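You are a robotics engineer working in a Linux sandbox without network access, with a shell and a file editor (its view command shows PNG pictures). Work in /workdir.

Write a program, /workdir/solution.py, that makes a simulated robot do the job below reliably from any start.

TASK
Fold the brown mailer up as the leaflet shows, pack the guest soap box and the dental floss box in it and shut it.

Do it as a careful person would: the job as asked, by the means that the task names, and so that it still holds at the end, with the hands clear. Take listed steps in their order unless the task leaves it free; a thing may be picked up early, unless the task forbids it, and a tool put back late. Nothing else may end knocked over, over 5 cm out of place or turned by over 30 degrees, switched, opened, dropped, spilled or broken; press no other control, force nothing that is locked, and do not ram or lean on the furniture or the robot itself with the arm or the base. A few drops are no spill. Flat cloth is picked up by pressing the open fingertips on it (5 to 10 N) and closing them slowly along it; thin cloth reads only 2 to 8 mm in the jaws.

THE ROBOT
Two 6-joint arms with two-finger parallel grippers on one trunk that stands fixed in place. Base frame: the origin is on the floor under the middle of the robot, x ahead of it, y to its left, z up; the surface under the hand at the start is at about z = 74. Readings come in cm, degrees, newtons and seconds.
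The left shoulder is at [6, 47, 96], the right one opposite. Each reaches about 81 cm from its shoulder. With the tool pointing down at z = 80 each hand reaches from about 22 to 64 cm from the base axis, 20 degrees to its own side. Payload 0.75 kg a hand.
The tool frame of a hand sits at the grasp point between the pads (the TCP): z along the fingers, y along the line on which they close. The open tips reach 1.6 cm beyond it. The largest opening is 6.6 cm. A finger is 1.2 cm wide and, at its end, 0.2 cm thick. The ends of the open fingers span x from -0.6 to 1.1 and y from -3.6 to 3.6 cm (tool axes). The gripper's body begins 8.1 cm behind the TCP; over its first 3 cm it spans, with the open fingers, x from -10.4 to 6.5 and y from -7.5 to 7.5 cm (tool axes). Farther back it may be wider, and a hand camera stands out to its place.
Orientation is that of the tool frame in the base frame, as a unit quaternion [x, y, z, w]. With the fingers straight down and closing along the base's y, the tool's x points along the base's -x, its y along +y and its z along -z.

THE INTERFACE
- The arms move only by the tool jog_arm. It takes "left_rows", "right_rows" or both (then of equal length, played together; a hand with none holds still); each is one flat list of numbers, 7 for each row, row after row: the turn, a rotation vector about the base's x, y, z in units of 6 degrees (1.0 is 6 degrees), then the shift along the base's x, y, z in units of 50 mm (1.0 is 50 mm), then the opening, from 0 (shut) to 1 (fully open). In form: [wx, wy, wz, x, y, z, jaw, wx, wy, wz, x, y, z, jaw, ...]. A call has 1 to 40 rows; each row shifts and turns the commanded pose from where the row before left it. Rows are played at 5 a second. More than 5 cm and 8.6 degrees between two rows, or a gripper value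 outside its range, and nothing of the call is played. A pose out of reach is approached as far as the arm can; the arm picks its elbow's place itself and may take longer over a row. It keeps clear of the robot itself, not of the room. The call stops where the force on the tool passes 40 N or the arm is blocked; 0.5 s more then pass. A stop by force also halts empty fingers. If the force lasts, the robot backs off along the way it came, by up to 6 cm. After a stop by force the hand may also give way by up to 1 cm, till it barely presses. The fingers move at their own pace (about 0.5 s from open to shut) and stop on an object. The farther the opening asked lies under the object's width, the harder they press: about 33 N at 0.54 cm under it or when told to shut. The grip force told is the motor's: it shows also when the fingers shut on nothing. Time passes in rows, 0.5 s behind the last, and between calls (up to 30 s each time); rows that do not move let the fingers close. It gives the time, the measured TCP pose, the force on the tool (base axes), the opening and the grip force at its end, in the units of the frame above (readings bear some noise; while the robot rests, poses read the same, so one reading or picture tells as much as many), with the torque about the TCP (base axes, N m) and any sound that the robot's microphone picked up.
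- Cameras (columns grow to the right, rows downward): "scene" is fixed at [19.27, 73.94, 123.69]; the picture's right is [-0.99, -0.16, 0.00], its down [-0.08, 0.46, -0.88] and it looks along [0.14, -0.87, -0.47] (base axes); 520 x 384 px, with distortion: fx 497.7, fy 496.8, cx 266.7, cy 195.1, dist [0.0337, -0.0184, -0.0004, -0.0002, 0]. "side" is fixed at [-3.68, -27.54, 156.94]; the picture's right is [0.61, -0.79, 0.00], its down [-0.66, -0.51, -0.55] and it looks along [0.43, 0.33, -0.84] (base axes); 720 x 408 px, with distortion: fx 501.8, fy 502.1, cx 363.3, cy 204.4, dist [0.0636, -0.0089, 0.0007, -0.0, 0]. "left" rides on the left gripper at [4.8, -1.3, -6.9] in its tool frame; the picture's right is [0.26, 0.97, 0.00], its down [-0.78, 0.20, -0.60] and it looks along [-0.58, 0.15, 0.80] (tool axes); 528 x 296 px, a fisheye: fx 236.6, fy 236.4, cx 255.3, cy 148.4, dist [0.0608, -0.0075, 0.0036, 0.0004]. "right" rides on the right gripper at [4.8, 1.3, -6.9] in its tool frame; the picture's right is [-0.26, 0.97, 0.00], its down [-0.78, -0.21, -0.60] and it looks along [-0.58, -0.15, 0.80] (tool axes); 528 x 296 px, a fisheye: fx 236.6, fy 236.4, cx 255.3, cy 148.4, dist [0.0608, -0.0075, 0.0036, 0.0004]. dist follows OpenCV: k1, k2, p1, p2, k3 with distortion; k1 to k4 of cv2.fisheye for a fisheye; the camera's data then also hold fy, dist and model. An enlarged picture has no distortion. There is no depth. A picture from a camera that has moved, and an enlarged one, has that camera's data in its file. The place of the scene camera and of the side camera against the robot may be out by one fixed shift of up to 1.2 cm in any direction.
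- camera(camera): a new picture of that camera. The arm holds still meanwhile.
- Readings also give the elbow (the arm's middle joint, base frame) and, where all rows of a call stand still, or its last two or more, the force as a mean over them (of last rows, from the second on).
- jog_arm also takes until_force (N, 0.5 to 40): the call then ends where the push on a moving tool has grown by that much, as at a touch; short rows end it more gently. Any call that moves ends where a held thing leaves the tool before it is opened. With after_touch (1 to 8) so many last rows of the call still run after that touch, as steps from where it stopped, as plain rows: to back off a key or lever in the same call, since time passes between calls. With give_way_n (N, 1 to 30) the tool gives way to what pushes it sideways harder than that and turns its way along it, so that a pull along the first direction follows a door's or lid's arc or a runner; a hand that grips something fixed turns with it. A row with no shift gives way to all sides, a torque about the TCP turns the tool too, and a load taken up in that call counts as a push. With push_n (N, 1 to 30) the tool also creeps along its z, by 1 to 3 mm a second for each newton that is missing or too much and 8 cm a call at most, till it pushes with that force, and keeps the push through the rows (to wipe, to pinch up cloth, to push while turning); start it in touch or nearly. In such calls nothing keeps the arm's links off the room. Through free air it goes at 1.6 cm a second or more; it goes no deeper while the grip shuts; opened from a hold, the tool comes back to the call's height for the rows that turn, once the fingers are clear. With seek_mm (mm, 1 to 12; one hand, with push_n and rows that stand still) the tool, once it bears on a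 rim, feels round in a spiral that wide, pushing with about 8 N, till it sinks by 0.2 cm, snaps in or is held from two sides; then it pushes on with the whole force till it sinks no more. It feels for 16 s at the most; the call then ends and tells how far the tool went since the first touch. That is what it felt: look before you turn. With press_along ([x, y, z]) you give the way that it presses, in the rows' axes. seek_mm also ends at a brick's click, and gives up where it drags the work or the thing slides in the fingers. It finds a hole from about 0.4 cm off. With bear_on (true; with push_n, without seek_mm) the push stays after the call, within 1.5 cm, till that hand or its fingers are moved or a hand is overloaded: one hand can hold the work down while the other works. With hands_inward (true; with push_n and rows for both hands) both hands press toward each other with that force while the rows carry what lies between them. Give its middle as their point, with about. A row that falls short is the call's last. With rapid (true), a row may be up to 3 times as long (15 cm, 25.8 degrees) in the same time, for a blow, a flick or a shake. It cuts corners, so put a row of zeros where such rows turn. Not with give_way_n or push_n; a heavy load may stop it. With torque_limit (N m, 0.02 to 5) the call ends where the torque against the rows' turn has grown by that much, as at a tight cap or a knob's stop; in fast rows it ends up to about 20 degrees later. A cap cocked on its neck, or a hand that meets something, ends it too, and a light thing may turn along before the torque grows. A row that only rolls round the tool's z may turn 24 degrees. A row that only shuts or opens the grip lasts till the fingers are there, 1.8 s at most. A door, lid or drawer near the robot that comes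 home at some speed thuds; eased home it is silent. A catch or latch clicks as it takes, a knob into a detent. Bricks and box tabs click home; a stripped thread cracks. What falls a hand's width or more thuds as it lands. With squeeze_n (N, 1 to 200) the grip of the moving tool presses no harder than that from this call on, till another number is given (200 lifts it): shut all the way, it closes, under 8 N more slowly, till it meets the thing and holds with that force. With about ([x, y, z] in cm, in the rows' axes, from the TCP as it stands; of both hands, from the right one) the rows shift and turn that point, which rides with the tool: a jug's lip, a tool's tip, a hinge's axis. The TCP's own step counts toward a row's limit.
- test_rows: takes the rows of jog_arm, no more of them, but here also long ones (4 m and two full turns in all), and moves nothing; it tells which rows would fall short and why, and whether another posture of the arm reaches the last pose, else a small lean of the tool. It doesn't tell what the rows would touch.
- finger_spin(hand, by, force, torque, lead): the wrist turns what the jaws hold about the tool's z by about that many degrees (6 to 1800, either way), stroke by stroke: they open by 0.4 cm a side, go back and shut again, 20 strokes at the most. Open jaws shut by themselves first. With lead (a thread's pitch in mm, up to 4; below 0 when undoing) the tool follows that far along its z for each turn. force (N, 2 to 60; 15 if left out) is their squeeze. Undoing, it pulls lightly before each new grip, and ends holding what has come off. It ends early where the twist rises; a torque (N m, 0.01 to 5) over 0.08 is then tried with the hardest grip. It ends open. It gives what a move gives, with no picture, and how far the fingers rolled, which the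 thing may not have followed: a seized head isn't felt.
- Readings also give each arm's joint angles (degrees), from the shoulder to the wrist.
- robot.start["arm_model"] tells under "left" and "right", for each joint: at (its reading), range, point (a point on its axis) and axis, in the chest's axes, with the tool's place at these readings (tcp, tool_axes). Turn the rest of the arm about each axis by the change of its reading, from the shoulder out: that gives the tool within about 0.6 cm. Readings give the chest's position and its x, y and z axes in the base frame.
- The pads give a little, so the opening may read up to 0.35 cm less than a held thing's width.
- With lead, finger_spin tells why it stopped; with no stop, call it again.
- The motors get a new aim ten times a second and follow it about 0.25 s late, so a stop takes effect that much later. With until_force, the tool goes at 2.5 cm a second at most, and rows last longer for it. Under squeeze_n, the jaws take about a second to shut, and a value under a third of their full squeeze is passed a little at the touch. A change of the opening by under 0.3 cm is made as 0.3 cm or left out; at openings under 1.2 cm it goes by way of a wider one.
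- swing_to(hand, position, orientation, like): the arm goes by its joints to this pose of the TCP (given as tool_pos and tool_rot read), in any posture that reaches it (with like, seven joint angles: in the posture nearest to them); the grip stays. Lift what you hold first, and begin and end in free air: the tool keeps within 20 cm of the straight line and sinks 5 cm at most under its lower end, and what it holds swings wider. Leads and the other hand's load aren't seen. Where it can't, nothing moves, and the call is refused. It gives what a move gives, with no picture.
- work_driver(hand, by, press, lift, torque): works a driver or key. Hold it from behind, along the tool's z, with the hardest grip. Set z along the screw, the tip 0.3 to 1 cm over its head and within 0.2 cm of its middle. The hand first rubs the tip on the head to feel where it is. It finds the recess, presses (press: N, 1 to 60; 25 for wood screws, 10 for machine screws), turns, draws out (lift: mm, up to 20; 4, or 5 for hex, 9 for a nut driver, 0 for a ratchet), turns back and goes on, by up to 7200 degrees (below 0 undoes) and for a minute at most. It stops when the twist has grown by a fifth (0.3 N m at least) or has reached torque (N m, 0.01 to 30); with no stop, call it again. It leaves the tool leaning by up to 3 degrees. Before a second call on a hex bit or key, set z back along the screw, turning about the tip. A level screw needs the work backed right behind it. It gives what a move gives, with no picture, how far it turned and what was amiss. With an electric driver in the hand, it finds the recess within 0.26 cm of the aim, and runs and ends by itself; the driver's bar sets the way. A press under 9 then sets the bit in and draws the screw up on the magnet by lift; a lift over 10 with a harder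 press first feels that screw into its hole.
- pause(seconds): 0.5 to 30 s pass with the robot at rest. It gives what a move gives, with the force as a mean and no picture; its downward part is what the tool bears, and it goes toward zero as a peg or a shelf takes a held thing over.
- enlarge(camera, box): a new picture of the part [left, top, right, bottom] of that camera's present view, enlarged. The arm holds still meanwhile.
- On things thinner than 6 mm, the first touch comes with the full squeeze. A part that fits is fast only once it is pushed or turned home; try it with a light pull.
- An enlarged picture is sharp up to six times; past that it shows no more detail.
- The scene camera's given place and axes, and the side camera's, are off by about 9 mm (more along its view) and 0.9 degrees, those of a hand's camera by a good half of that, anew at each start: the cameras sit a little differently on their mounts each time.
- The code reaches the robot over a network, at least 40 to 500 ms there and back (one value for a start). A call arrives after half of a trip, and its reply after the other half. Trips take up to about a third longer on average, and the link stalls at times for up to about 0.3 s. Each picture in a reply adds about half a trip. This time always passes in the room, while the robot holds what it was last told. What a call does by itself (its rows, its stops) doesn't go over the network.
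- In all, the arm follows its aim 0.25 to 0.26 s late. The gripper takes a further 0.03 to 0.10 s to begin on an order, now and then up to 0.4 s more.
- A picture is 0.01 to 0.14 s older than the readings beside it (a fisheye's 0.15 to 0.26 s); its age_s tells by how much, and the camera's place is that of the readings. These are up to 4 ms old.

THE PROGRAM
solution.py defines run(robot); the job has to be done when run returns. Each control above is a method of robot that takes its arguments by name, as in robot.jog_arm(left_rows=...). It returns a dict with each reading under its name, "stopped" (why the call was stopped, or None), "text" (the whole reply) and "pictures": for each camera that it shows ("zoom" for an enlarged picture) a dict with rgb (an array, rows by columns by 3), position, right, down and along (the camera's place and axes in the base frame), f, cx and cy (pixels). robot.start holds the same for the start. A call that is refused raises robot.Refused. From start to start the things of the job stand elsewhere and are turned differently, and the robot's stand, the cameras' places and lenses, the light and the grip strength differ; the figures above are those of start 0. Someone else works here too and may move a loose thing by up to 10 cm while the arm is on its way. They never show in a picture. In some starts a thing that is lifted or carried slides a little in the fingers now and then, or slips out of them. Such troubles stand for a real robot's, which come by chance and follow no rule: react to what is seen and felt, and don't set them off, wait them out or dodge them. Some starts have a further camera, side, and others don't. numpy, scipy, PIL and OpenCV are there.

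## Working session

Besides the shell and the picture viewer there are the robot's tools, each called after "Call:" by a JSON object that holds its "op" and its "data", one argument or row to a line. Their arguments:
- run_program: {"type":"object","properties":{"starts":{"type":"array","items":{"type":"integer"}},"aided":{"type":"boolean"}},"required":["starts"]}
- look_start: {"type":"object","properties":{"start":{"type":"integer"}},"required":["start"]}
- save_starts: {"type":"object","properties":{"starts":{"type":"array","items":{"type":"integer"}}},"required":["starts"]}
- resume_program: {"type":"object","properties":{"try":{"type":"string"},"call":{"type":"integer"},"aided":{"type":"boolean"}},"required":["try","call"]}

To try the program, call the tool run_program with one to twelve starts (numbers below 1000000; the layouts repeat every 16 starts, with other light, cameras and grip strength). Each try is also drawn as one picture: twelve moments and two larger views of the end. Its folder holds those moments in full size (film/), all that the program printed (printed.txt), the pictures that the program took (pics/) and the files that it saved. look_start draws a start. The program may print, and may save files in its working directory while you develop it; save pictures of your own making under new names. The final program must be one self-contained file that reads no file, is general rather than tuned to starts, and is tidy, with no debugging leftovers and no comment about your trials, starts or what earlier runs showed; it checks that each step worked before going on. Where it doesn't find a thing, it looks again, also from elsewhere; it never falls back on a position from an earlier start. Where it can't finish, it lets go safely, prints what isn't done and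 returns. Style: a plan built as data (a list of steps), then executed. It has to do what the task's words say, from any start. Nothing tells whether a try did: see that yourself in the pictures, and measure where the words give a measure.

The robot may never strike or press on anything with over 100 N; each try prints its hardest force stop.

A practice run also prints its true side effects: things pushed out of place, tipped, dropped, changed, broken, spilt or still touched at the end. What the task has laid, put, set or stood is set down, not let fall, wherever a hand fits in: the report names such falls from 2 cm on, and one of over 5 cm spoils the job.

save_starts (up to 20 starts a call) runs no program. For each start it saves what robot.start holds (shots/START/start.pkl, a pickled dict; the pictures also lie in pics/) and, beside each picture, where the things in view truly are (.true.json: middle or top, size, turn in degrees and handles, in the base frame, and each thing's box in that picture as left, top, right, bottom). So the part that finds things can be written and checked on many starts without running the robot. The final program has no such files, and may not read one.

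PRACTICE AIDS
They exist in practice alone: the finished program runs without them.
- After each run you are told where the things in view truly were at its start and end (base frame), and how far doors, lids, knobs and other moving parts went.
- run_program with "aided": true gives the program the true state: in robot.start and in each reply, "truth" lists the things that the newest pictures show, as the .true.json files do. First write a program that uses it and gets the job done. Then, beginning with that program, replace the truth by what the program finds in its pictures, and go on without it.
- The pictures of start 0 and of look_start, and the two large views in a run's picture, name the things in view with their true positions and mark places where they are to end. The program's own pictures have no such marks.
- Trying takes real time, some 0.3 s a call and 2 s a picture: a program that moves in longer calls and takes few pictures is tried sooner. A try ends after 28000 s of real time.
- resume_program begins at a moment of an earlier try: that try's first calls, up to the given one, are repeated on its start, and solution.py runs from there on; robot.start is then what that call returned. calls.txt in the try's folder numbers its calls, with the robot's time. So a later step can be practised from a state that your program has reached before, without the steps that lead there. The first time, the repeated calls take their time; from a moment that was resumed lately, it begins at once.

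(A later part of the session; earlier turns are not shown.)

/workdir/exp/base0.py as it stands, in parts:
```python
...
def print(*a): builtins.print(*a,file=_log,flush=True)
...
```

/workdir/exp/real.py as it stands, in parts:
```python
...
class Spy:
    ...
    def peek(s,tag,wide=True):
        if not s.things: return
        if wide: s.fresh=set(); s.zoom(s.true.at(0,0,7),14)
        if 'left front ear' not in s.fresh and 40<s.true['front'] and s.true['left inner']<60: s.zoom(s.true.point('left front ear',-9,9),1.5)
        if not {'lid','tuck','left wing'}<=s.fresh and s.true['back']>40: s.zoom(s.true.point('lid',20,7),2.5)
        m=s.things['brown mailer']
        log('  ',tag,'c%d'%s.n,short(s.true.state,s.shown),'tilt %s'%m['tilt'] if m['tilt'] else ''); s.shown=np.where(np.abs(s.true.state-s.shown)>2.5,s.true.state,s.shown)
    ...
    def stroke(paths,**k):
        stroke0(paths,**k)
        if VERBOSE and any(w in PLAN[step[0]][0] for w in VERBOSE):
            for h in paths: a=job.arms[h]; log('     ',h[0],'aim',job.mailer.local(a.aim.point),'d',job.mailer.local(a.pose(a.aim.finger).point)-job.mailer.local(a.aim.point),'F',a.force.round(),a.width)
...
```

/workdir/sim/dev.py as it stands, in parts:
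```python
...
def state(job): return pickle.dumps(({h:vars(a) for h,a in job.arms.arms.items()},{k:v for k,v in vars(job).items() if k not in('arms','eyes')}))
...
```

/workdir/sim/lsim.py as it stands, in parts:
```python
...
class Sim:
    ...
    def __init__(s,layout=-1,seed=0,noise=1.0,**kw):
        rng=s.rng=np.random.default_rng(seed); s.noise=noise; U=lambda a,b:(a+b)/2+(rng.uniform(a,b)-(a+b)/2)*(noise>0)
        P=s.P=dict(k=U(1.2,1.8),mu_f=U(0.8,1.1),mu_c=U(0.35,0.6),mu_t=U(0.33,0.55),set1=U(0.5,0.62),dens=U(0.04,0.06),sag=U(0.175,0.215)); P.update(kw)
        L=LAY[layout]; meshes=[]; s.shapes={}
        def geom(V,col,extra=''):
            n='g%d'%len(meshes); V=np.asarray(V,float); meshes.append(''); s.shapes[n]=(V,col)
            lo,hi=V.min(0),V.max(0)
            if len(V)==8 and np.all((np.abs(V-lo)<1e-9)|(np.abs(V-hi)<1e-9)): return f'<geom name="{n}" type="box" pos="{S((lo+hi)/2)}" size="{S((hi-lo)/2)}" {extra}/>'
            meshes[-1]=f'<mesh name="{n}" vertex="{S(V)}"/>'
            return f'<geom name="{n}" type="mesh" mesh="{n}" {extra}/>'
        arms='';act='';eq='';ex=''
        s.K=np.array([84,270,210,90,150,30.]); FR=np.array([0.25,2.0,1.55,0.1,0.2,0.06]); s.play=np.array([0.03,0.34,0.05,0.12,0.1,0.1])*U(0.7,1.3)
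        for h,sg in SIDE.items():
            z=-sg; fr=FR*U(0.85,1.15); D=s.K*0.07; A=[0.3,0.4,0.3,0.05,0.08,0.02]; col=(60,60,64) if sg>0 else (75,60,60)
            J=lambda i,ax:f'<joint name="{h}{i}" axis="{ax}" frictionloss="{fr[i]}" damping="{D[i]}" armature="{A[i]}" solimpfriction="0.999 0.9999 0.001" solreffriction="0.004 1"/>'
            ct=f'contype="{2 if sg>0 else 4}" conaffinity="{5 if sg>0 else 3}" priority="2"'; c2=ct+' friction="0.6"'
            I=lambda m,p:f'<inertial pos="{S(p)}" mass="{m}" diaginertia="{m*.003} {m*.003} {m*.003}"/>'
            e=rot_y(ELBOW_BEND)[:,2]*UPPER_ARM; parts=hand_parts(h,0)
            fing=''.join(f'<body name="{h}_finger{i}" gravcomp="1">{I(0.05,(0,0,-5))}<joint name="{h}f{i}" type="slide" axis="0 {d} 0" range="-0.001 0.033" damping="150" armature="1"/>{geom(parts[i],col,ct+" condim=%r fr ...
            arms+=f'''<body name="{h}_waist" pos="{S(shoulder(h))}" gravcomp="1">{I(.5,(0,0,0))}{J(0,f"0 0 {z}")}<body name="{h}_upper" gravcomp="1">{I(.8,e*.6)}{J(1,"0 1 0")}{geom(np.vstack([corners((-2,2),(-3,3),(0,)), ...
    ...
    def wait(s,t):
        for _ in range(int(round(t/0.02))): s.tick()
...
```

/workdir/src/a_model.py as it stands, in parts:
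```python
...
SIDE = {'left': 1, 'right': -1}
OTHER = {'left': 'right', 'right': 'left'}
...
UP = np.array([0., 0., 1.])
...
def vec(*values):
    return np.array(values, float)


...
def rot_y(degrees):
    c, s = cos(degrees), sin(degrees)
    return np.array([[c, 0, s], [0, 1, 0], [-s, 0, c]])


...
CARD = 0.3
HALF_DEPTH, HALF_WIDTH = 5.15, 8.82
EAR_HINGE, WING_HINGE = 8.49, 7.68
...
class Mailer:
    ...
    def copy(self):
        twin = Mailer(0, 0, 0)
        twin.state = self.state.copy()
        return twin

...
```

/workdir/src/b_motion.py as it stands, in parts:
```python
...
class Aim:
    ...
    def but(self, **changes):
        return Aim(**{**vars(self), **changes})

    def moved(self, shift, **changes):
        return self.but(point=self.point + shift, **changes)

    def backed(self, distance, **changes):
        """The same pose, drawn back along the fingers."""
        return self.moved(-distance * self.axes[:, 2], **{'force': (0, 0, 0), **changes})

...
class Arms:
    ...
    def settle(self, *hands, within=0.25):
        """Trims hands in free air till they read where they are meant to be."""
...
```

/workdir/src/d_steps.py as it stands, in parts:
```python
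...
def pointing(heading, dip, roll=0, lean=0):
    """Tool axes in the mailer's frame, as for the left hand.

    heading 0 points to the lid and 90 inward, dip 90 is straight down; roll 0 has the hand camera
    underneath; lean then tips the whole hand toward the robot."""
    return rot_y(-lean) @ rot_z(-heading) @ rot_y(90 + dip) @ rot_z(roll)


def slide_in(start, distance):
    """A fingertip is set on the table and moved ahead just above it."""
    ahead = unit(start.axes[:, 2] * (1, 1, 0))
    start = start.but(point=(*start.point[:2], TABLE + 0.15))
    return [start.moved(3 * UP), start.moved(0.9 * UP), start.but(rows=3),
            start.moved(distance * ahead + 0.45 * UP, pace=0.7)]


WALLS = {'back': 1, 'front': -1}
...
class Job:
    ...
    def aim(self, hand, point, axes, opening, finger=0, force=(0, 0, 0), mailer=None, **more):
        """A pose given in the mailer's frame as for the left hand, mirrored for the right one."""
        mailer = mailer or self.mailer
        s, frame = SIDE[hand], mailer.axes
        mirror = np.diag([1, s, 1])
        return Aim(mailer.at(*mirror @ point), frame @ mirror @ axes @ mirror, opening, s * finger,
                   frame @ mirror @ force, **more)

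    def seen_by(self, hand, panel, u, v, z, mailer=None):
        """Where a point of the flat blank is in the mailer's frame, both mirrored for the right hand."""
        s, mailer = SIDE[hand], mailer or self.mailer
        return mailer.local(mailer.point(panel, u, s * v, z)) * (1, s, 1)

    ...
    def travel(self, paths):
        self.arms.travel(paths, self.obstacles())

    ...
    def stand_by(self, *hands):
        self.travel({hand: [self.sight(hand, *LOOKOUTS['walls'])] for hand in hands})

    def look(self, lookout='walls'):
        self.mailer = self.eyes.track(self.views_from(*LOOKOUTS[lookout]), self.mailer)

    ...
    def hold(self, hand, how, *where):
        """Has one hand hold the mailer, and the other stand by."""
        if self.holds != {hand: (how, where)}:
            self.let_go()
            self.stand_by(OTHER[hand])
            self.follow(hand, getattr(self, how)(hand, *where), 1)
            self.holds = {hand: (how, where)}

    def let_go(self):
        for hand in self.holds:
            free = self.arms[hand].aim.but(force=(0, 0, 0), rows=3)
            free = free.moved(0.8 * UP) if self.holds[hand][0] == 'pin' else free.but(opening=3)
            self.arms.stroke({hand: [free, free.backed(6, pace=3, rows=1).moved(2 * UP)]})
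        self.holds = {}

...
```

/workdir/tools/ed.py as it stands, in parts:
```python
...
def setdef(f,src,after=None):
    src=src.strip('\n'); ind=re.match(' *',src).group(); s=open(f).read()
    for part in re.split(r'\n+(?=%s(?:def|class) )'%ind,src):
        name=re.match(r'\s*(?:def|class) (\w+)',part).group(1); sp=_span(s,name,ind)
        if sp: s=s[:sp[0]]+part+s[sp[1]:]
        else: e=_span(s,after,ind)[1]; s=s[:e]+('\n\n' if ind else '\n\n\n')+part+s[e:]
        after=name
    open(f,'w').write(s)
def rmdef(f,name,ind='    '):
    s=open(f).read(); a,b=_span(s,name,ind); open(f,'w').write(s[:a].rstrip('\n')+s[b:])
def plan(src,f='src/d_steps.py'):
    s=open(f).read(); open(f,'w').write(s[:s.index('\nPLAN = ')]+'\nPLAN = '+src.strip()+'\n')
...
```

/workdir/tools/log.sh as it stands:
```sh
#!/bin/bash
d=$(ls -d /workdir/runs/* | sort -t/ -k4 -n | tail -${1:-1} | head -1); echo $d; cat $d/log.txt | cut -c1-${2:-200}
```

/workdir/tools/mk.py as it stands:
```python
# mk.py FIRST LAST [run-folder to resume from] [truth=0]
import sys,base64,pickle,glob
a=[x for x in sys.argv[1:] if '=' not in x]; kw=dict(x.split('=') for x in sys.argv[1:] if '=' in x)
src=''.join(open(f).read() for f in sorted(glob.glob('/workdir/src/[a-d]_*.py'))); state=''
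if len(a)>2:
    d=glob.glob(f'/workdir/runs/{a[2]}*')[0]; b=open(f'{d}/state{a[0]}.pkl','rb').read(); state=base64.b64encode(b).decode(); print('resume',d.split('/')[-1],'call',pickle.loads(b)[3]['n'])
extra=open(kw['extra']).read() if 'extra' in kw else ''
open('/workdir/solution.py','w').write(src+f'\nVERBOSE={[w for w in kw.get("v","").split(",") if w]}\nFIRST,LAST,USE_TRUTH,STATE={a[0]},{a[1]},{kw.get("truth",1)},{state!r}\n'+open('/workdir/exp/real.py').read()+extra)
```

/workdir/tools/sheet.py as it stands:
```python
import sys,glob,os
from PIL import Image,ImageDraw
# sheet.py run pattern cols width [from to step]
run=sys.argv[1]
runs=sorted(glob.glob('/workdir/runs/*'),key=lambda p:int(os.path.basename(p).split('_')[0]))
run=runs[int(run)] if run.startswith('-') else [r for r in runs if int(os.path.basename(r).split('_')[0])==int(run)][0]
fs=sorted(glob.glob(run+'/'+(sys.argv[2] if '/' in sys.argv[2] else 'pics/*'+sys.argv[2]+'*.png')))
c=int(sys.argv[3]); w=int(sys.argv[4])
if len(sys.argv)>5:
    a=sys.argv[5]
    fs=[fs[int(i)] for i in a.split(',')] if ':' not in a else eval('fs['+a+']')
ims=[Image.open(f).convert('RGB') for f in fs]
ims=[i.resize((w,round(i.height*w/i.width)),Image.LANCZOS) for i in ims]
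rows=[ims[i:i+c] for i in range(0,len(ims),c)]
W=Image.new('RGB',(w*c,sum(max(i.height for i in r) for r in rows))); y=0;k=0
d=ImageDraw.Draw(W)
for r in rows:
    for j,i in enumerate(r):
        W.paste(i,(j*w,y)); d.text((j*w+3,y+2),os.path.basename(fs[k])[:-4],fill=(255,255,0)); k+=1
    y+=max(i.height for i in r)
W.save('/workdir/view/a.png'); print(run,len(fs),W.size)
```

```bash
cd /workdir && python3 tools/sheet.py -1 zoom 3 430 && ls runs/035_start1/pics | grep png
```

```text
/workdir/runs/035_start1 9 (1290, 954)
186_scene.png
195_left.png
196_right.png
203_zoom.png
215_left.png
216_right.png
223_zoom.png
224_zoom.png
235_left.png
236_right.png
244_zoom.png
245_zoom.png
257_left.png
258_right.png
263_zoom.png
264_zoom.png
267_zoom.png
268_zoom.png
```

View /workdir/view/a.png

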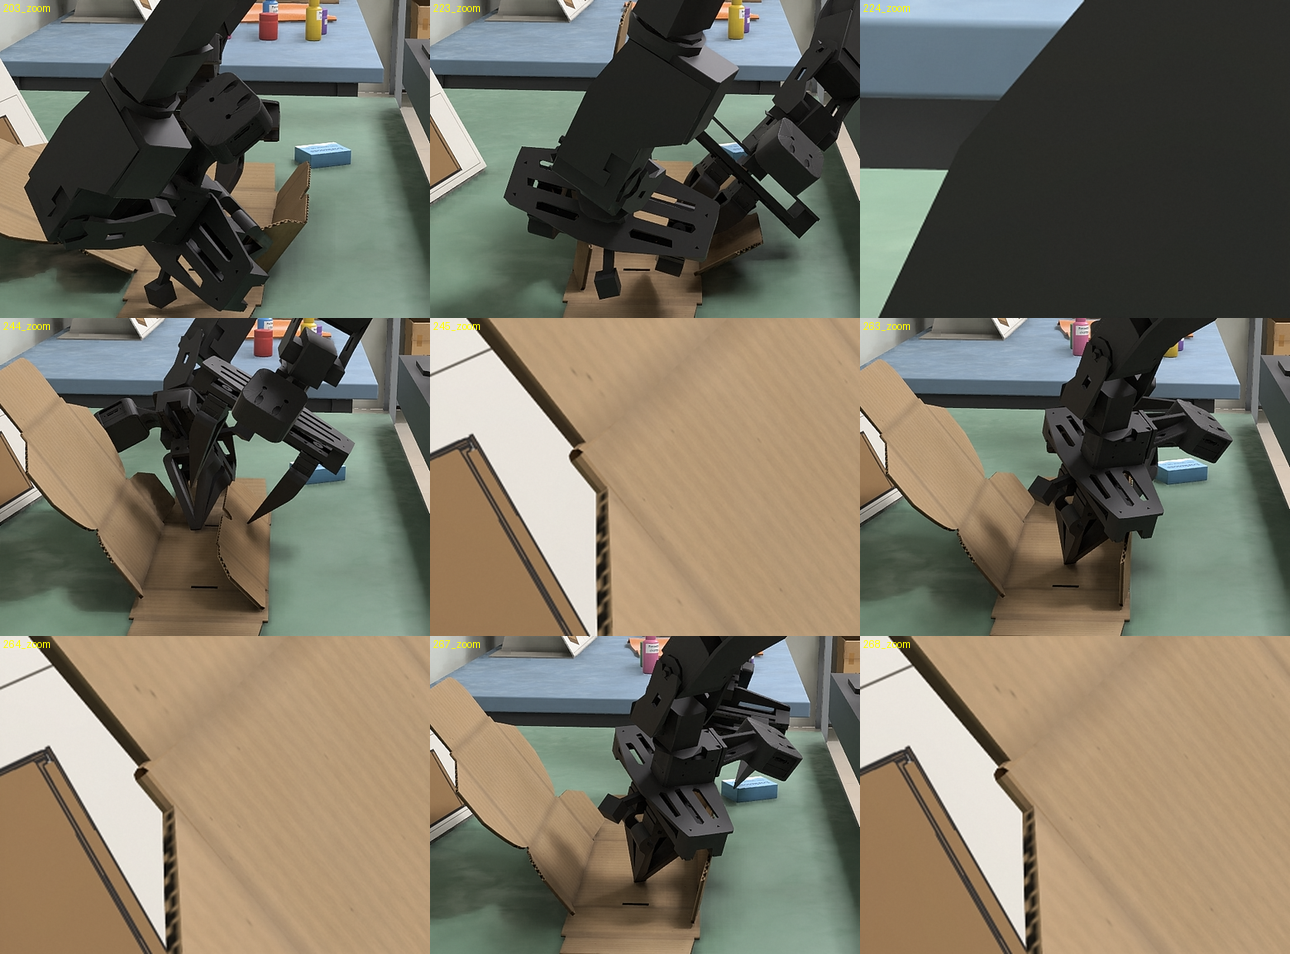

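```bash
cd /workdir && ls runs/035_start1/film; python3 - <<'EOF'
import cv2,glob,numpy as np
a=cv2.imread('runs/035_start1/pics/223_zoom.png'); print(a.shape)
a=(255*(a/255.)**0.6).astype(np.uint8)
cv2.imwrite('view/a.png',cv2.resize(a,None,fx=1.3,fy=1.3))
EOF
```

```text
00_188s.png
01_201s.png
02_212s.png
03_224s.png
04_240s.png
05_253s.png
06_269s.png
07_285s.png
08_303s.png
09_339s.png
10_358s.png
11_362s.png
(385, 520, 3)
```

View /workdir/view/a.png

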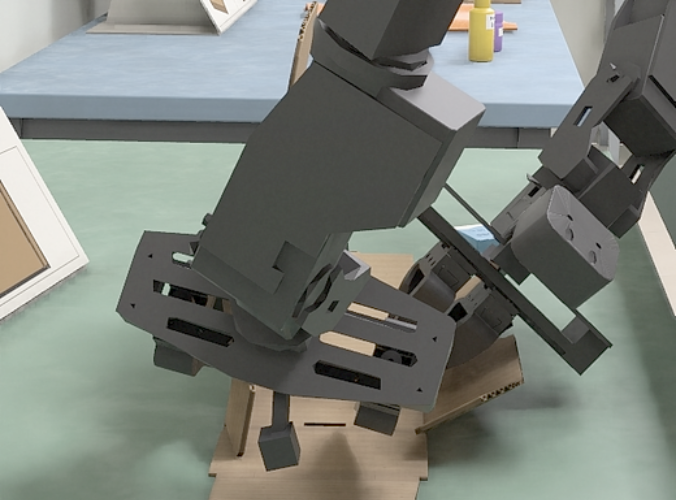

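```bash
cd /workdir && cat > exp/x9.py <<'EOF'

PLAN=[None]*8+PLAN[7:]
def follow(self, hand, path, settle_at=None, **options):
        self.travel({hand: path})
        if settle_at is not None:
            if settle_at: self.arms.stroke({hand: path[1:settle_at + 1]})
            self.arms.settle(hand)
        rest = path[(settle_at or 0) + 1:]
        if len(rest)<5: return self.arms.stroke({hand: rest}, **options)
        for a in rest:
            self.arms.stroke({hand: [a]}, **options); self.arms.robot.peek('x')
Job.follow=follow
EOF
python3 tools/mk.py 10 10 035 extra=exp/x9.py v=raise
```

```text
resume 035_start1 call 169
```

Call:
{"op": "resume_program", "data": {
  "try": "035_start1",
  "call": 169,
  "aided": true
}}

```text
start 1: the program ran to its end; ended at 289 s after 42 calls; force stops 0; side effects: order box is still touched; picture: runs/036_start1/film.png
truly, at the start (base frame, cm): brown mailer middle [32.8, 1.0, 74.1], turned -114.0 degrees; guest soap box middle [45.9, 35.8, 74.9], turned 141.0 degrees; brown mailer inside top [33.2, 0.8, 74.3], turned -114.0 degrees; dental floss box middle [29.4, -27.3, 74.8], turned 27.0 degrees; brown mailer left front ear middle [30.0, 14.0, 74.1], turned to -0.0 degrees (shut 90.0, open 0.0); brown mailer left outer wall middle [37.7, 11.7, 74.1], turned to -0.0 degrees (shut 90.0, open 0.0); brown mailer right wall top middle [26.6, -12.7, 74.1], turned to -0.0 degrees (shut 90.0, open 0.0); brown mailer left wall top middle [39.0, 14.6, 74.1], turned to -0.0 degrees (shut 90.0, open 0.0); brown mailer right inner wall middle [25.3, -15.5, 74.1], turned to -0.0 degrees (shut 90.0, open 0.0); brown mailer right outer wall middle [27.9, -9.7, 74.1], turned to -0.0 degrees (shut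 90.0, open 0.0); brown mailer left inner wall middle [40.3, 17.5, 74.1], turned to -0.0 degrees (shut 90.0, open 0.0); brown mailer right front ear middle [21.1, -5.5, 74.1], turned to -0.0 degrees (shut 90.0, open 0.0); brown mailer right back ear middle [35.5, -12.1, 74.1], turned to 0.0 degrees (shut 90.0, open 0.0); brown mailer front wall middle [25.5, 4.3, 74.1], turned to 0.0 degrees (shut 90.0, open 0.0); brown mailer left back ear middle [44.4, 7.5, 74.1], turned to 0.0 degrees (shut 90.0, open 0.0); brown mailer right lid wing middle [43.3, -14.6, 74.1], turned to 0.0 degrees (shut 90.0, open 0.0)
truly, at the end (base frame, cm): brown mailer middle [39.3, 0.2, 74.1], turned -89.0 degrees; guest soap box middle [45.9, 35.8, 74.9], turned 141.0 degrees; brown mailer inside top [39.7, 0.2, 74.3], turned -89.0 degrees; dental floss box middle [29.4, -27.3, 74.8], turned 27.0 degrees; brown mailer front wall middle [31.6, 0.1, 75.5], turned to 29.1 degrees (shut 90.0, open 0.0); brown mailer left lid wing middle [50.5, 10.2, 83.0], turned to 1.5 degrees (shut 90.0, open 0.0); brown mailer left front ear middle [32.0, 10.7, 76.2], turned to 21.1 degrees (shut 90.0, open 0.0); brown mailer left back ear middle [45.4, 11.0, 76.7], turned to 14.0 degrees (shut 90.0, open 0.0); brown mailer left outer wall middle [39.1, 12.0, 74.1], turned to 0.0 degrees (shut 90.0, open 0.0); brown mailer back wall middle [46.1, 0.3, 76.5], turned to 54.7 degrees (shut 90.0, open 0.0); brown mailer left inner wall middle [39.0, 18.3, 74.7], turned to 11.1 degrees (shut 90.0, open 0.0); brown mailer left wall top middle [39.1, 15.2, 74.2], turned to 0.7 degrees (shut 90.0, open 0.0); brown mailer right front ear middle [31.8, -10.6, 75.5], turned to 0.0 degrees (shut 90.0, open 0.0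); brown mailer right outer wall middle [39.4, -11.5, 74.1], turned to 0.0 degrees (shut 90.0, open 0.0); brown mailer lid middle [50.6, 0.4, 83.0], turned to 0.2 degrees (shut 90.0, open 0.0); brown mailer right back ear middle [45.7, -10.4, 76.7], turned to 13.0 degrees (shut 90.0, open 0.0)
truly, parts that move: brown mailer left front ear turns from 90 (shut) to 0 (open) degrees: -0 at the start, -0 to 41.9 on the way, 21.1 at the end; brown mailer left outer wall turns from 90 (shut) to 0 (open) degrees: -0 at the start, -0.1 to -0 on the way, 0 at the end; brown mailer right wall top turns from 90 (shut) to 0 (open) degrees: -0 at the start, -0 to 0.7 on the way, 0.7 at the end; brown mailer left wall top turns from 90 (shut) to 0 (open) degrees: -0 at the start, -0 to 0.7 on the way, 0.7 at the end; brown mailer right inner wall turns from 90 (shut) to 0 (open) degrees: -0 at the start, -0 to 12.9 on the way, 12.9 at the end; brown mailer right outer wall turns from 90 (shut) to 0 (open) degrees: -0 at the start, -0.1 to 0.1 on the way, 0 at the end; brown mailer left inner wall turns from 90 (shut) to 0 (open) degrees: -0 at the start, -0 to 11.2 on the way, 11.1 at the end; brown mailer right front ear turns from 90 (shut) to 0 (open) degrees: -0 at the start, -0 to -0 on the way, 0 at the end
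```

```bash
cd /workdir && tools/log.sh 1 200; grep -n "" runs/035_start1/calls.txt | sed -n '180,212p' | cut -c1-100
```

```text
/workdir/runs/036_start1
10 ('raise_back', 'left') t=244 call 170
      r aim [ 2.05 -6.67  8.14] d [ 0.18  0.02 -0.13] F [ 6.  5. -6.] 3.0
      r aim [-2.    3.5   1.16] d [-0.03 -0.11  0.38] F [-4. -8.  4.] 0.0
      r aim [-2.    3.5   1.16] d [0.12 0.02 0.19] F [ -4. -10.   3.] 0.0
      r aim [-2.    3.5   0.36] d [-0.02 -0.09  0.19] F [-6. -8. 30.] 0.0
   look c180 M 39.6 -0.1 -1.0 | front=29 back=23 lbe=19 lfe=21 li=11 rbe=18 ri=13 
      err M -0.2 0.1 -1.0 | 
      l aim [13.11 14.    1.87] d [-0.14  0.09  0.23] F [-9.  3.  4.] 6.59
      l aim [13.11 14.    1.87] d [ 0.08  0.02 -0.  ] F [-9.  3.  4.] 6.59
      l aim [12.53  7.2   1.95] d [0.17 0.3  0.07] F [-8.  5.  4.] 6.59
   x c185 M 39.6 -0.1 -1.0 | back=26 lw=3 
      l aim [10.77  7.2   4.32] d [ 0.08  0.35 -0.58] F [10. -5. -8.] 6.59
   x c187 M 39.6 -0.1 -1.0 | back=38 lw=8 
      l aim [9.47 7.2  5.19] d [ 0.11  0.39 -0.34] F [11. -3. -8.] 6.59
   x c189 M 39.6 -0.1 -1.0 | back=50 
      l aim [7.88 7.2  5.31] d [0.58 0.39 0.24] F [13. -5. -5.] 6.59
   x c191 M 39.6 -0.1 -1.0 | back=62 lw=4 
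      l aim [6.47 7.2  5.  ] d [0.7  0.61 0.15] F [12. -3. -5.] 6.59
   x c193 M 39.6 -0.1 -1.0 | back=72 lw=1 
      l aim [5.36 7.2  4.95] d [0.38 0.53 0.08] F [11. -2. -4.] 6.59
   x c195 M 39.6 -0.1 -1.0 | back=87 
      l aim [4.28 7.2  4.87] d [0.52 0.47 0.05] F [12. -4. -4.] 6.59
   x c197 M 39.6 -0.1 -1.0 | back=98 
      l aim [3.25 7.2  4.56] d [1.21 0.65 0.37] F [16. -6. -3.] 6.59
   x c199 M 39.5 0.0 -1.0 |  
      l aim [2.31 7.2  4.02] d [1.83 0.86 0.88] F [18. -7.  1.] 6.59
   x c201 M 39.3 0.1 0.0 |  
      l aim [1.46 7.2  3.22] d [2.7  1.11 1.16] F [19. -4. 12.] 6.62
   x c204 M 39.3 0.2 1.0 |  
   wait c207 M 39.3 0.2 1.0 | back=102 lbe=13 rbe=13 
      l aim [ 8.57 16.    6.26] d [ 0.17  0.25 -0.07] F [ 8. -3. -7.] 6.59
   end c211 M 39.3 0.2 1.0 | back=55 
180:180 260.2 s jog_arm
181:181 261.3 s jog_arm
182:182 262.1 s jog_arm
183:183 269.1 s jog_arm
184:184 278.6 s pause
185:185 278.7 s enlarge
186:186 278.8 s enlarge
187:187 282.0 s jog_arm
188:188 283.0 s pause
189:189 284.8 s jog_arm
190:190 287.0 s jog_arm
191:191 291.8 s jog_arm
192:192 293.2 s jog_arm
193:193 294.6 s jog_arm
194:194 295.4 s jog_arm
195:195 296.5 s pause
196:196 296.5 s camera
197:197 296.6 s camera
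198:198 303.0 s jog_arm
199:199 304.6 s jog_arm
200:200 305.4 s jog_arm
201:201 310.9 s jog_arm
202:202 320.5 s pause
203:203 320.5 s enlarge
204:204 320.6 s enlarge
205:205 323.4 s jog_arm
206:206 324.5 s pause
207:207 326.2 s jog_arm
208:208 329.7 s jog_arm
209:209 336.9 s jog_arm
210:210 338.5 s jog_arm
211:211 339.3 s jog_arm
212:212 340.6 s jog_arm
```

```bash
cd /workdir && python3 tools/sheet.py -1 zoom 4 330 6,7,8,9,10,11,12,13 && python3 - <<'EOF'
import cv2,numpy as np
a=cv2.imread('/workdir/view/a.png'); cv2.imwrite('/workdir/view/a.png',(255*(a/255.)**0.65).astype(np.uint8))
EOF
```

```text
/workdir/runs/036_start1 8 (1320, 488)
```

View /workdir/view/a.png

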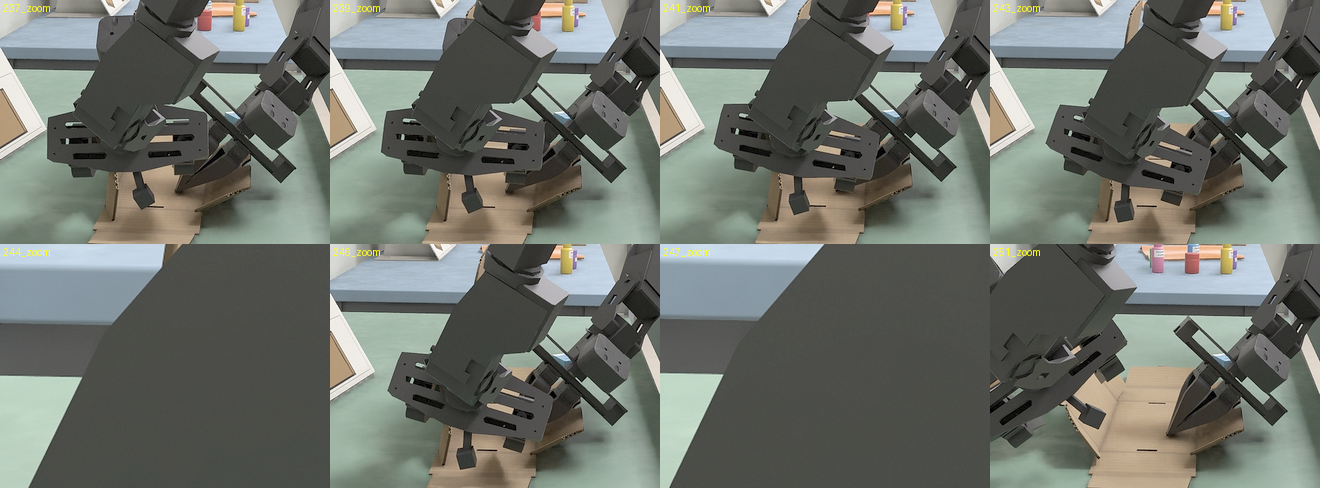

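```bash
cd /workdir && export OMP_NUM_THREADS=1 && cp src/d_steps.py exp/d_steps_old1.py && tools/e <<'EOF'
rmdef(D,'raise_back'); rmdef(D,'raise_front')
setdef(D,'''    def raise_wall(self, hand, wall):
        self.hold(OTHER[hand], 'pin', (1.8, 3), (90, 52), 3)
        self.look()
        s, start = WALLS[wall], min(self.mailer[wall], 85)

        def at(angle, opening, swing=0, dip=40, radius=3.7, v=7.4, behind=0.15, down=0, **more):
            point = vec(s * HALF_DEPTH, v, CARD / 2) + rot_y(-s * angle) @ (s * radius, 0, -behind)
            axes = pointing(90 - s * swing, dip, 0, s * (min(angle, 130) - 90))
            return self.aim(hand, point, axes, opening, s, -down * UP, **{'pace': 0.8, **more})

        swing, dip, taken = np.interp(start, (20, 55), (34, 0)), np.interp(start, (20, 55), (15, 40)), max(start, 58)
        entry = at(start, 5, swing, dip, 4.4, 14.5, 0.9)
        self.follow(hand, [entry.moved(2 * UP), entry, at(start, 5, swing, dip, 4.4, 7.4, 0.9, pace=1.2),
                           at(taken, 4), at(taken, 0, behind=0, rows=5), at(taken, 0, behind=0, rows=2)], 1)
        self.let_go()
        self.stand_by(OTHER[hand])
        over = [at(angle, 0, behind=0, down=np.interp(angle, (60, 130), (2, 8))) for angle in np.linspace(taken, 130, 6)]
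        self.arms.stroke({hand: over[1:] + [at(143, 1.4, down=11, rows=5)]})
        self.arms.wait(9)
        self.arms.stroke({hand: [over[-1].but(rows=4)] + [at(angle, 0, behind=0, down=3) for angle in (115, 100, 82)]
                          + [at(82, 3, behind=1.5, rows=3), at(82, 3, behind=1.5).backed(8, pace=2.5)]})
        self.mailer[wall], self.mailer[f'{hand} {wall} ear'] = 81, 6
''',after='twist_ear')
sub(D,"FRONT_PIN = ('pin', (2.1, 5.8), (92, 44, -105), 0, 27)\n","")
plan('''[('survey',), ('drag', 33, -2, 0), ('flick_ear', 'left', 'back'), ('twist_ear', 'left', 'back'), ('drag', 40.5, 0, 0),
        ('flick_side', 'right'), ('flick_side', 'left'), ('flick_ear', 'left', 'front'), ('twist_ear', 'left', 'front'),
        ('raise_wall', 'left', 'front'), ('raise_wall', 'left', 'back'),
        ('fold_ear', 'right', 'front'), ('fold_ear', 'right', 'back'), ('fold_ear', 'left', 'front'), ('fold_ear', 'left', 'back'),
        ('roll_side', 'left', 'clamp', 'front'), ('roll_side', 'right', 'clamp', 'front')]''')
EOF
sed -i 's/set1=U(0.5,0.62)/set1=U(0.55,0.62)/; s/mu_c=U(0.35,0.6)/mu_c=U(0.45,0.7)/' sim/lsim.py
time python3 sim/dev.py 0 8 | cut -c1-250; python3 sim/dev.py 9 10 film=12 view=90,12,160,35 half=19 | cut -c1-400
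```

```text
0 ('survey',) t=1 M 33.0 -0.0 0 | 
     
1 ('drag', 33, -2, 0) t=11 M 33.3 -1.9 0 | 
     max   |     R back ear/Rf 6N@8; L back ear/Lf 5N@8
2 ('flick_ear', 'left', 'back') t=35 M 33.4 -1.8 0 | lbe=22
     max  lbe=46 |     back/Rf 22N@18; bottom/Rf 8N@18; Lf/world 16N@26; L back ear/Lf 13N@27
3 ('twist_ear', 'left', 'back') t=64 M 34.0 -1.5 -0 | back=26 lbe=22
     max  back=58 lbe=42 |     bottom/Rf 21N@35; back/Rf 10N@35; Lf/world 11N@52; L back ear/Lf 36N@53
4 ('drag', 40.5, 0, 0) t=76 M 40.6 -0.0 -0 | back=25 lbe=21
     max   |     bottom/Rf 9N@64; L outer/Lf 10N@72; R outer/Rf 10N@72
5 ('flick_side', 'right') t=99 M 40.7 -0.1 -0 | back=25 lbe=21 ro=11
     max  ro=31 |     bottom/Lf 14N@81; front/Lf 30N@81; Rf/world 21N@91; R inner/Rf 14N@91
6 ('flick_side', 'left') t=127 M 40.4 0.3 -0 | back=25 lbe=22 lo=10 ro=10 rt=-3 ri=-3
     max  lbe=32 lo=29 |     bottom/Lf 1N@99; front/Lf 26N@99; bottom/Rf 31N@109; Lf/world 47N@118; L inner/Lf 15N@119
7 ('flick_ear', 'left', 'front') t=154 M 40.3 0.1 -0 | back=25 lbe=21 lfe=25 lo=9 lt=-3 li=-3 ro=10 rt=-3 ri=-3
     max  lfe=52 |     bottom/Rf 18N@127; front/Rf 21N@136; Lf/world 12N@145; L front ear/Lf 17N@146
8 ('twist_ear', 'left', 'front') t=183 M 40.3 0.4 1 | front=29 back=25 lbe=21 lfe=25 ro=9 rt=-3 ri=-3
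     max  front=57 lfe=43 |     front/Rf 7N@154; bottom/Rf 29N@154; Lf/world 15N@171; L front ear/Lf 41N@172; L inner/L_hand 22N@175
9 ('raise_wall', 'left', 'front') t=227 M 39.6 0.1 0 | front=68 back=26 lid=-4 tuck=-3 lbe=21 lt=-3 li=-3 rfe=-7 ro=7 rt=-3 ri=-3
     max  front=123 lfe=25 |     bottom/Rf 21N@183; L front ear/Lf 32N@202; front/Lf 65N@203; bottom/Lf 21N@213
10 ('raise_wall', 'left', 'back') t=267 M 35.7 15.3 -85 | front=67 back=6 lid=-6 lbe=76 lfe=3 rfe=-5 ro=6 rt=-3 ri=-3
     max  back=58 lbe=128 lw=9 |     bottom/Rf 29N@233; L wing/Lf 6N@242; L back ear/Lf 415N@243; R wing/R_hand 5N@246; lid/Rf 4N@247; Rf/tuck 3N@247; back/Lf 330N@251; bottom/L_hand 0N@252
real	0m23.326s
user	0m22.103s
sys	0m0.128s
```

View /workdir/view/a.png

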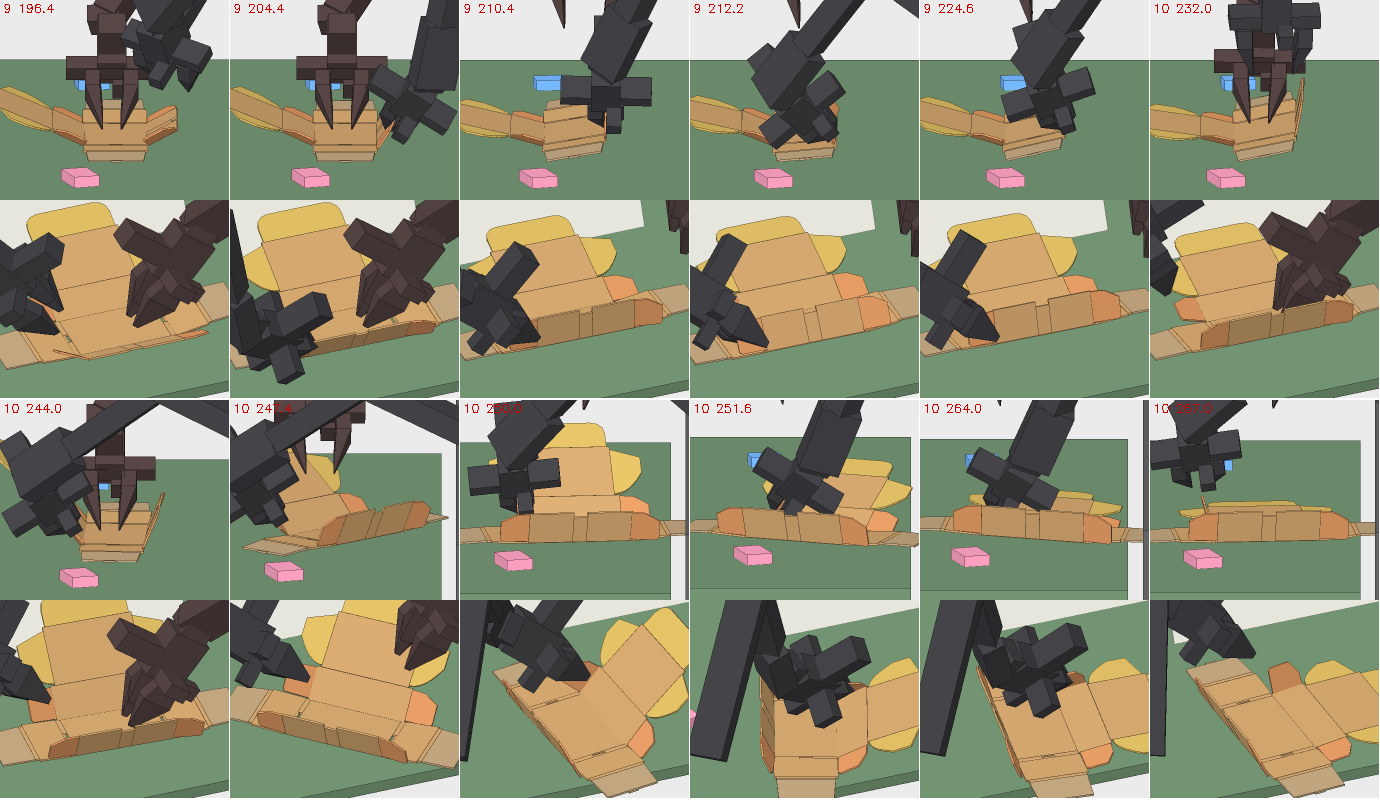

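```bash
cd /workdir && export OMP_NUM_THREADS=1 && tools/e <<'EOF'
rmdef(D,'twist_ear')
setdef(D,'''    def raise_wall(self, wall, most=140, place=None):
        self.let_go()
        self.look()
        s, start, shape = WALLS[wall], self.mailer[wall], self.mailer.copy()
        rest = 0.58 * most

        def at(hand, angle, opening=0, along=2.7, down=0, finger=0, **more):
            ear = f'{hand} {wall} ear'
            shape[wall], shape[ear] = angle, np.interp(angle, (0, 30, 85), (43, 32, -8))
            axes = pointing(90 - s * shape[ear], np.interp(angle, (10, 85, 125), (0, 36, 45)), 0, s * (angle - 90))
            point = self.seen_by(hand, ear, s * (HALF_DEPTH + 4.3), EAR_HINGE + along, CARD / 2, shape)
            return self.aim(hand, point + 1.6 * axes[:, 2], axes, opening, finger, -down * UP, shape, **more)

        def approach(hand):
            if start < 12:
                return slide_in(at(hand, start, 3.6, 9.3, finger=s), 2.4)
            return [at(hand, start, 5, 10), at(hand, start, 5, 7.5), at(hand, start, 5, 5), at(hand, start, 5)]

        self.together(lambda hand: approach(hand) + [at(hand, start, rows=6), at(hand, start, rows=2)]
                      + [at(hand, angle, down=angle / 30) for angle in np.linspace(start, most, 9)[1:]], 1)
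        self.arms.wait(9)
        self.arms.stroke({hand: [at(hand, angle, down=2) for angle in np.linspace(most, 85, 4)[1:]] for hand in SIDE})
        if place:
            shape.state[:3] = place
        self.arms.stroke({hand: [at(hand, 85, down=1), at(hand, rest), at(hand, rest, 4.5, rows=3),
                                 at(hand, rest, 4.5, 8.5, pace=2.5)] for hand in SIDE})
        for hand in SIDE:
            shape[f'{hand} {wall} ear'] = 2
        self.mailer = shape
''')
setdef(D,'''    def together(self, path_of, settle_at):
        paths = {hand: path_of(hand) for hand in SIDE}
        self.travel(paths)
        self.arms.stroke({hand: path[1:settle_at + 1] for hand, path in paths.items()})
        self.arms.settle(*SIDE)
        self.arms.stroke({hand: path[settle_at + 1:] for hand, path in paths.items()})
''',after='follow')
plan('''[('survey',), ('drag', 33, -2, 0), ('flick_ear', 'left', 'back'), ('flick_ear', 'right', 'back'),
        ('raise_wall', 'back', 95, (40.5, 0, 0)), ('flick_ear', 'left', 'front'), ('flick_ear', 'right', 'front'),
        ('raise_wall', 'front'), ('raise_wall', 'back'), ('flick_side', 'right'), ('flick_side', 'left'),
        ('fold_ear', 'right', 'front'), ('fold_ear', 'right', 'back'), ('fold_ear', 'left', 'front'), ('fold_ear', 'left', 'back'),
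        ('roll_side', 'left', 'clamp', 'front'), ('roll_side', 'right', 'clamp', 'front')]''')
EOF
python3 sim/dev.py 2 3 | cut -c1-250; python3 sim/dev.py 4 8 film=18 view=110,20 half=22 W=230 H=190 | cut -c1-400
```

```text
2 ('flick_ear', 'left', 'back') t=34 M 33.5 -1.8 0 | lbe=25
     max  lbe=51 |     back/Rf 9N@17; bottom/Rf 24N@17; Lf/world 28N@25; L back ear/Lf 16N@26
3 ('flick_ear', 'right', 'back') t=59 M 33.4 -2.1 0 | lbe=24 rbe=15
     max  rbe=35 |     bottom/Rf 7N@34; back/Rf 4N@34; bottom/Lf 31N@44; back/Lf 7N@44; Rf/world 27N@51; R back ear/Rf 17N@52
4 ('raise_wall', 'back', 95, (40.5, 0, 0)) t=92 M 31.1 0.9 -2 | back=24 lid=-5 lw=-3
     max  back=58 lbe=44 rbe=42 |     back/Lf 3N@60; bottom/Lf 22N@60; R back ear/Rf 84N@72; L back ear/Lf 91N@72; L wing/Lf 17N@74
5 ('flick_ear', 'left', 'front') t=116 M 30.9 1.1 -0 | back=23 lid=-5 lfe=17 lw=-3
     max  lfe=38 |     bottom/Rf 29N@100; back/Rf 8N@101; Lf/world 30N@108; L front ear/Lf 15N@109
FAILED 6 Bumped('stopped in row 1 (left hand): the force on the tool passed its limit')
6 ('flick_ear', 'right', 'front') t=125 M 30.7 0.9 -0 | back=24 lid=-5 lfe=16 lw=-3
     max   |     bottom/Rf 23N@116; L_hand/platform 57N@124; STOP/stopped in row 1 (L hand): th 40N@125
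```

View /workdir/view/a.png

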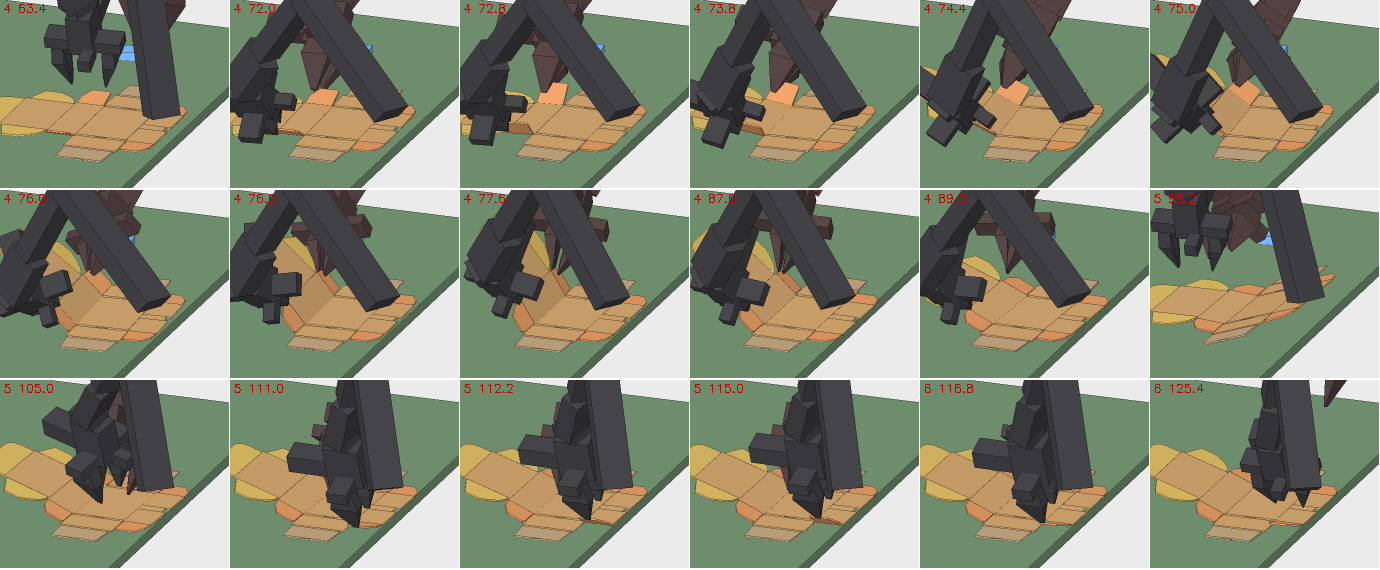

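```bash
cd /workdir && export OMP_NUM_THREADS=1 && python3 sim/dev.py 4 4 save=0 tr=1,68,77,2 film=12 t=69,76 view=180,8,90,8 half=8 at=8,10,3 W=230 H=170 | cut -c1-200
```

```text
4 ('raise_wall', 'back', 95, (40.5, 0, 0)) t=92 M 31.1 0.9 -2 | back=24 lid=-5 lw=-3
     max  back=58 lbe=44 rbe=42 |     back/Lf 3N@60; bottom/Lf 22N@60; R back ear/Rf 84N@72; L back ear/Lf 91N@72; L wing/Lf 17N@74
68.0 (10.05 14.15 2.95) (10.15 11.68 5.57) M 33.2 -1.8 0 |  
68.4 (10.08 14.11 2.56) (10.20 11.65 5.18) M 33.2 -1.8 0 |  
68.8 (10.14 14.14 0.85) (10.25 11.66 3.46) M 33.2 -1.8 0 |  
69.6 (10.16 14.13 0.85) (10.27 11.65 3.46) M 33.2 -1.8 0 |  
70.0 (10.16 14.13 0.85) (10.27 11.65 3.46) M 33.2 -1.8 0 |  
70.4 (10.21 14.05 0.81) (10.32 11.58 3.43) M 33.2 -1.8 0 |  
70.8 (10.23 14.04 0.29) (10.30 11.58 2.92) M 33.2 -1.8 0 |  
71.2 (10.36 13.56 0.16) (10.47 11.09 2.77) M 33.2 -1.8 0 |  
71.6 (10.10 12.13 0.33) (10.18 9.66 2.95) M 33.2 -1.7 0 |  
72.0 (10.65 10.37 0.51) (10.68 8.72 2.26) M 33.0 -1.3 2 | lbe=29 rbe=20 
72.4 (10.93 9.82 0.47) (10.93 8.99 1.35) M 32.8 -1.4 2 | lbe=33 rbe=27 
72.8 (10.73 8.98 0.61) M 33.2 -0.7 1 | back=-3 lbe=44 rbe=42 
73.2 (10.76 8.91 0.52) M 33.3 -0.8 1 | lbe=43 rbe=42 
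73.6 (10.75 8.86 0.85) M 32.8 -1.1 2 | back=4 lbe=39 rbe=40 
74.0 (10.54 8.88 1.61) (10.48 8.75 1.78) M 32.6 -1.4 3 | back=13 lbe=36 rbe=37 
74.4 (10.34 8.78 2.51) (10.20 8.64 2.73) M 32.3 -1.9 5 | back=24 lid=-6 lbe=29 lw=-6 rbe=33 
74.8 (10.04 8.78 3.09) (9.85 8.67 3.31) M 32.2 -2.0 5 | back=31 lid=-6 lw=-10 rbe=28 
75.2 (9.76 8.79 3.52) (9.52 8.70 3.73) M 32.1 -1.9 4 | back=36 lid=-10 lbe=15 lw=-10 rbe=24 
75.6 (9.52 8.78 3.90) (9.24 8.72 4.08) M 32.0 -1.9 4 | back=41 lid=-10 lbe=9 lw=-10 rbe=19 
76.0 (9.29 8.76 4.21) (8.98 8.74 4.36) M 31.7 -1.8 3 | back=45 lid=-8 lbe=3 lw=-10 rbe=11 
76.4 (8.98 8.75 4.53) (8.64 8.76 4.63) M 31.5 -1.7 2 | back=49 lid=-9 lw=-10 
76.8 (8.76 8.77 4.71) (8.40 8.80 4.76) M 31.3 -1.5 0 | back=52 lid=-9 lbe=-6 lw=-10 rbe=-9 
```

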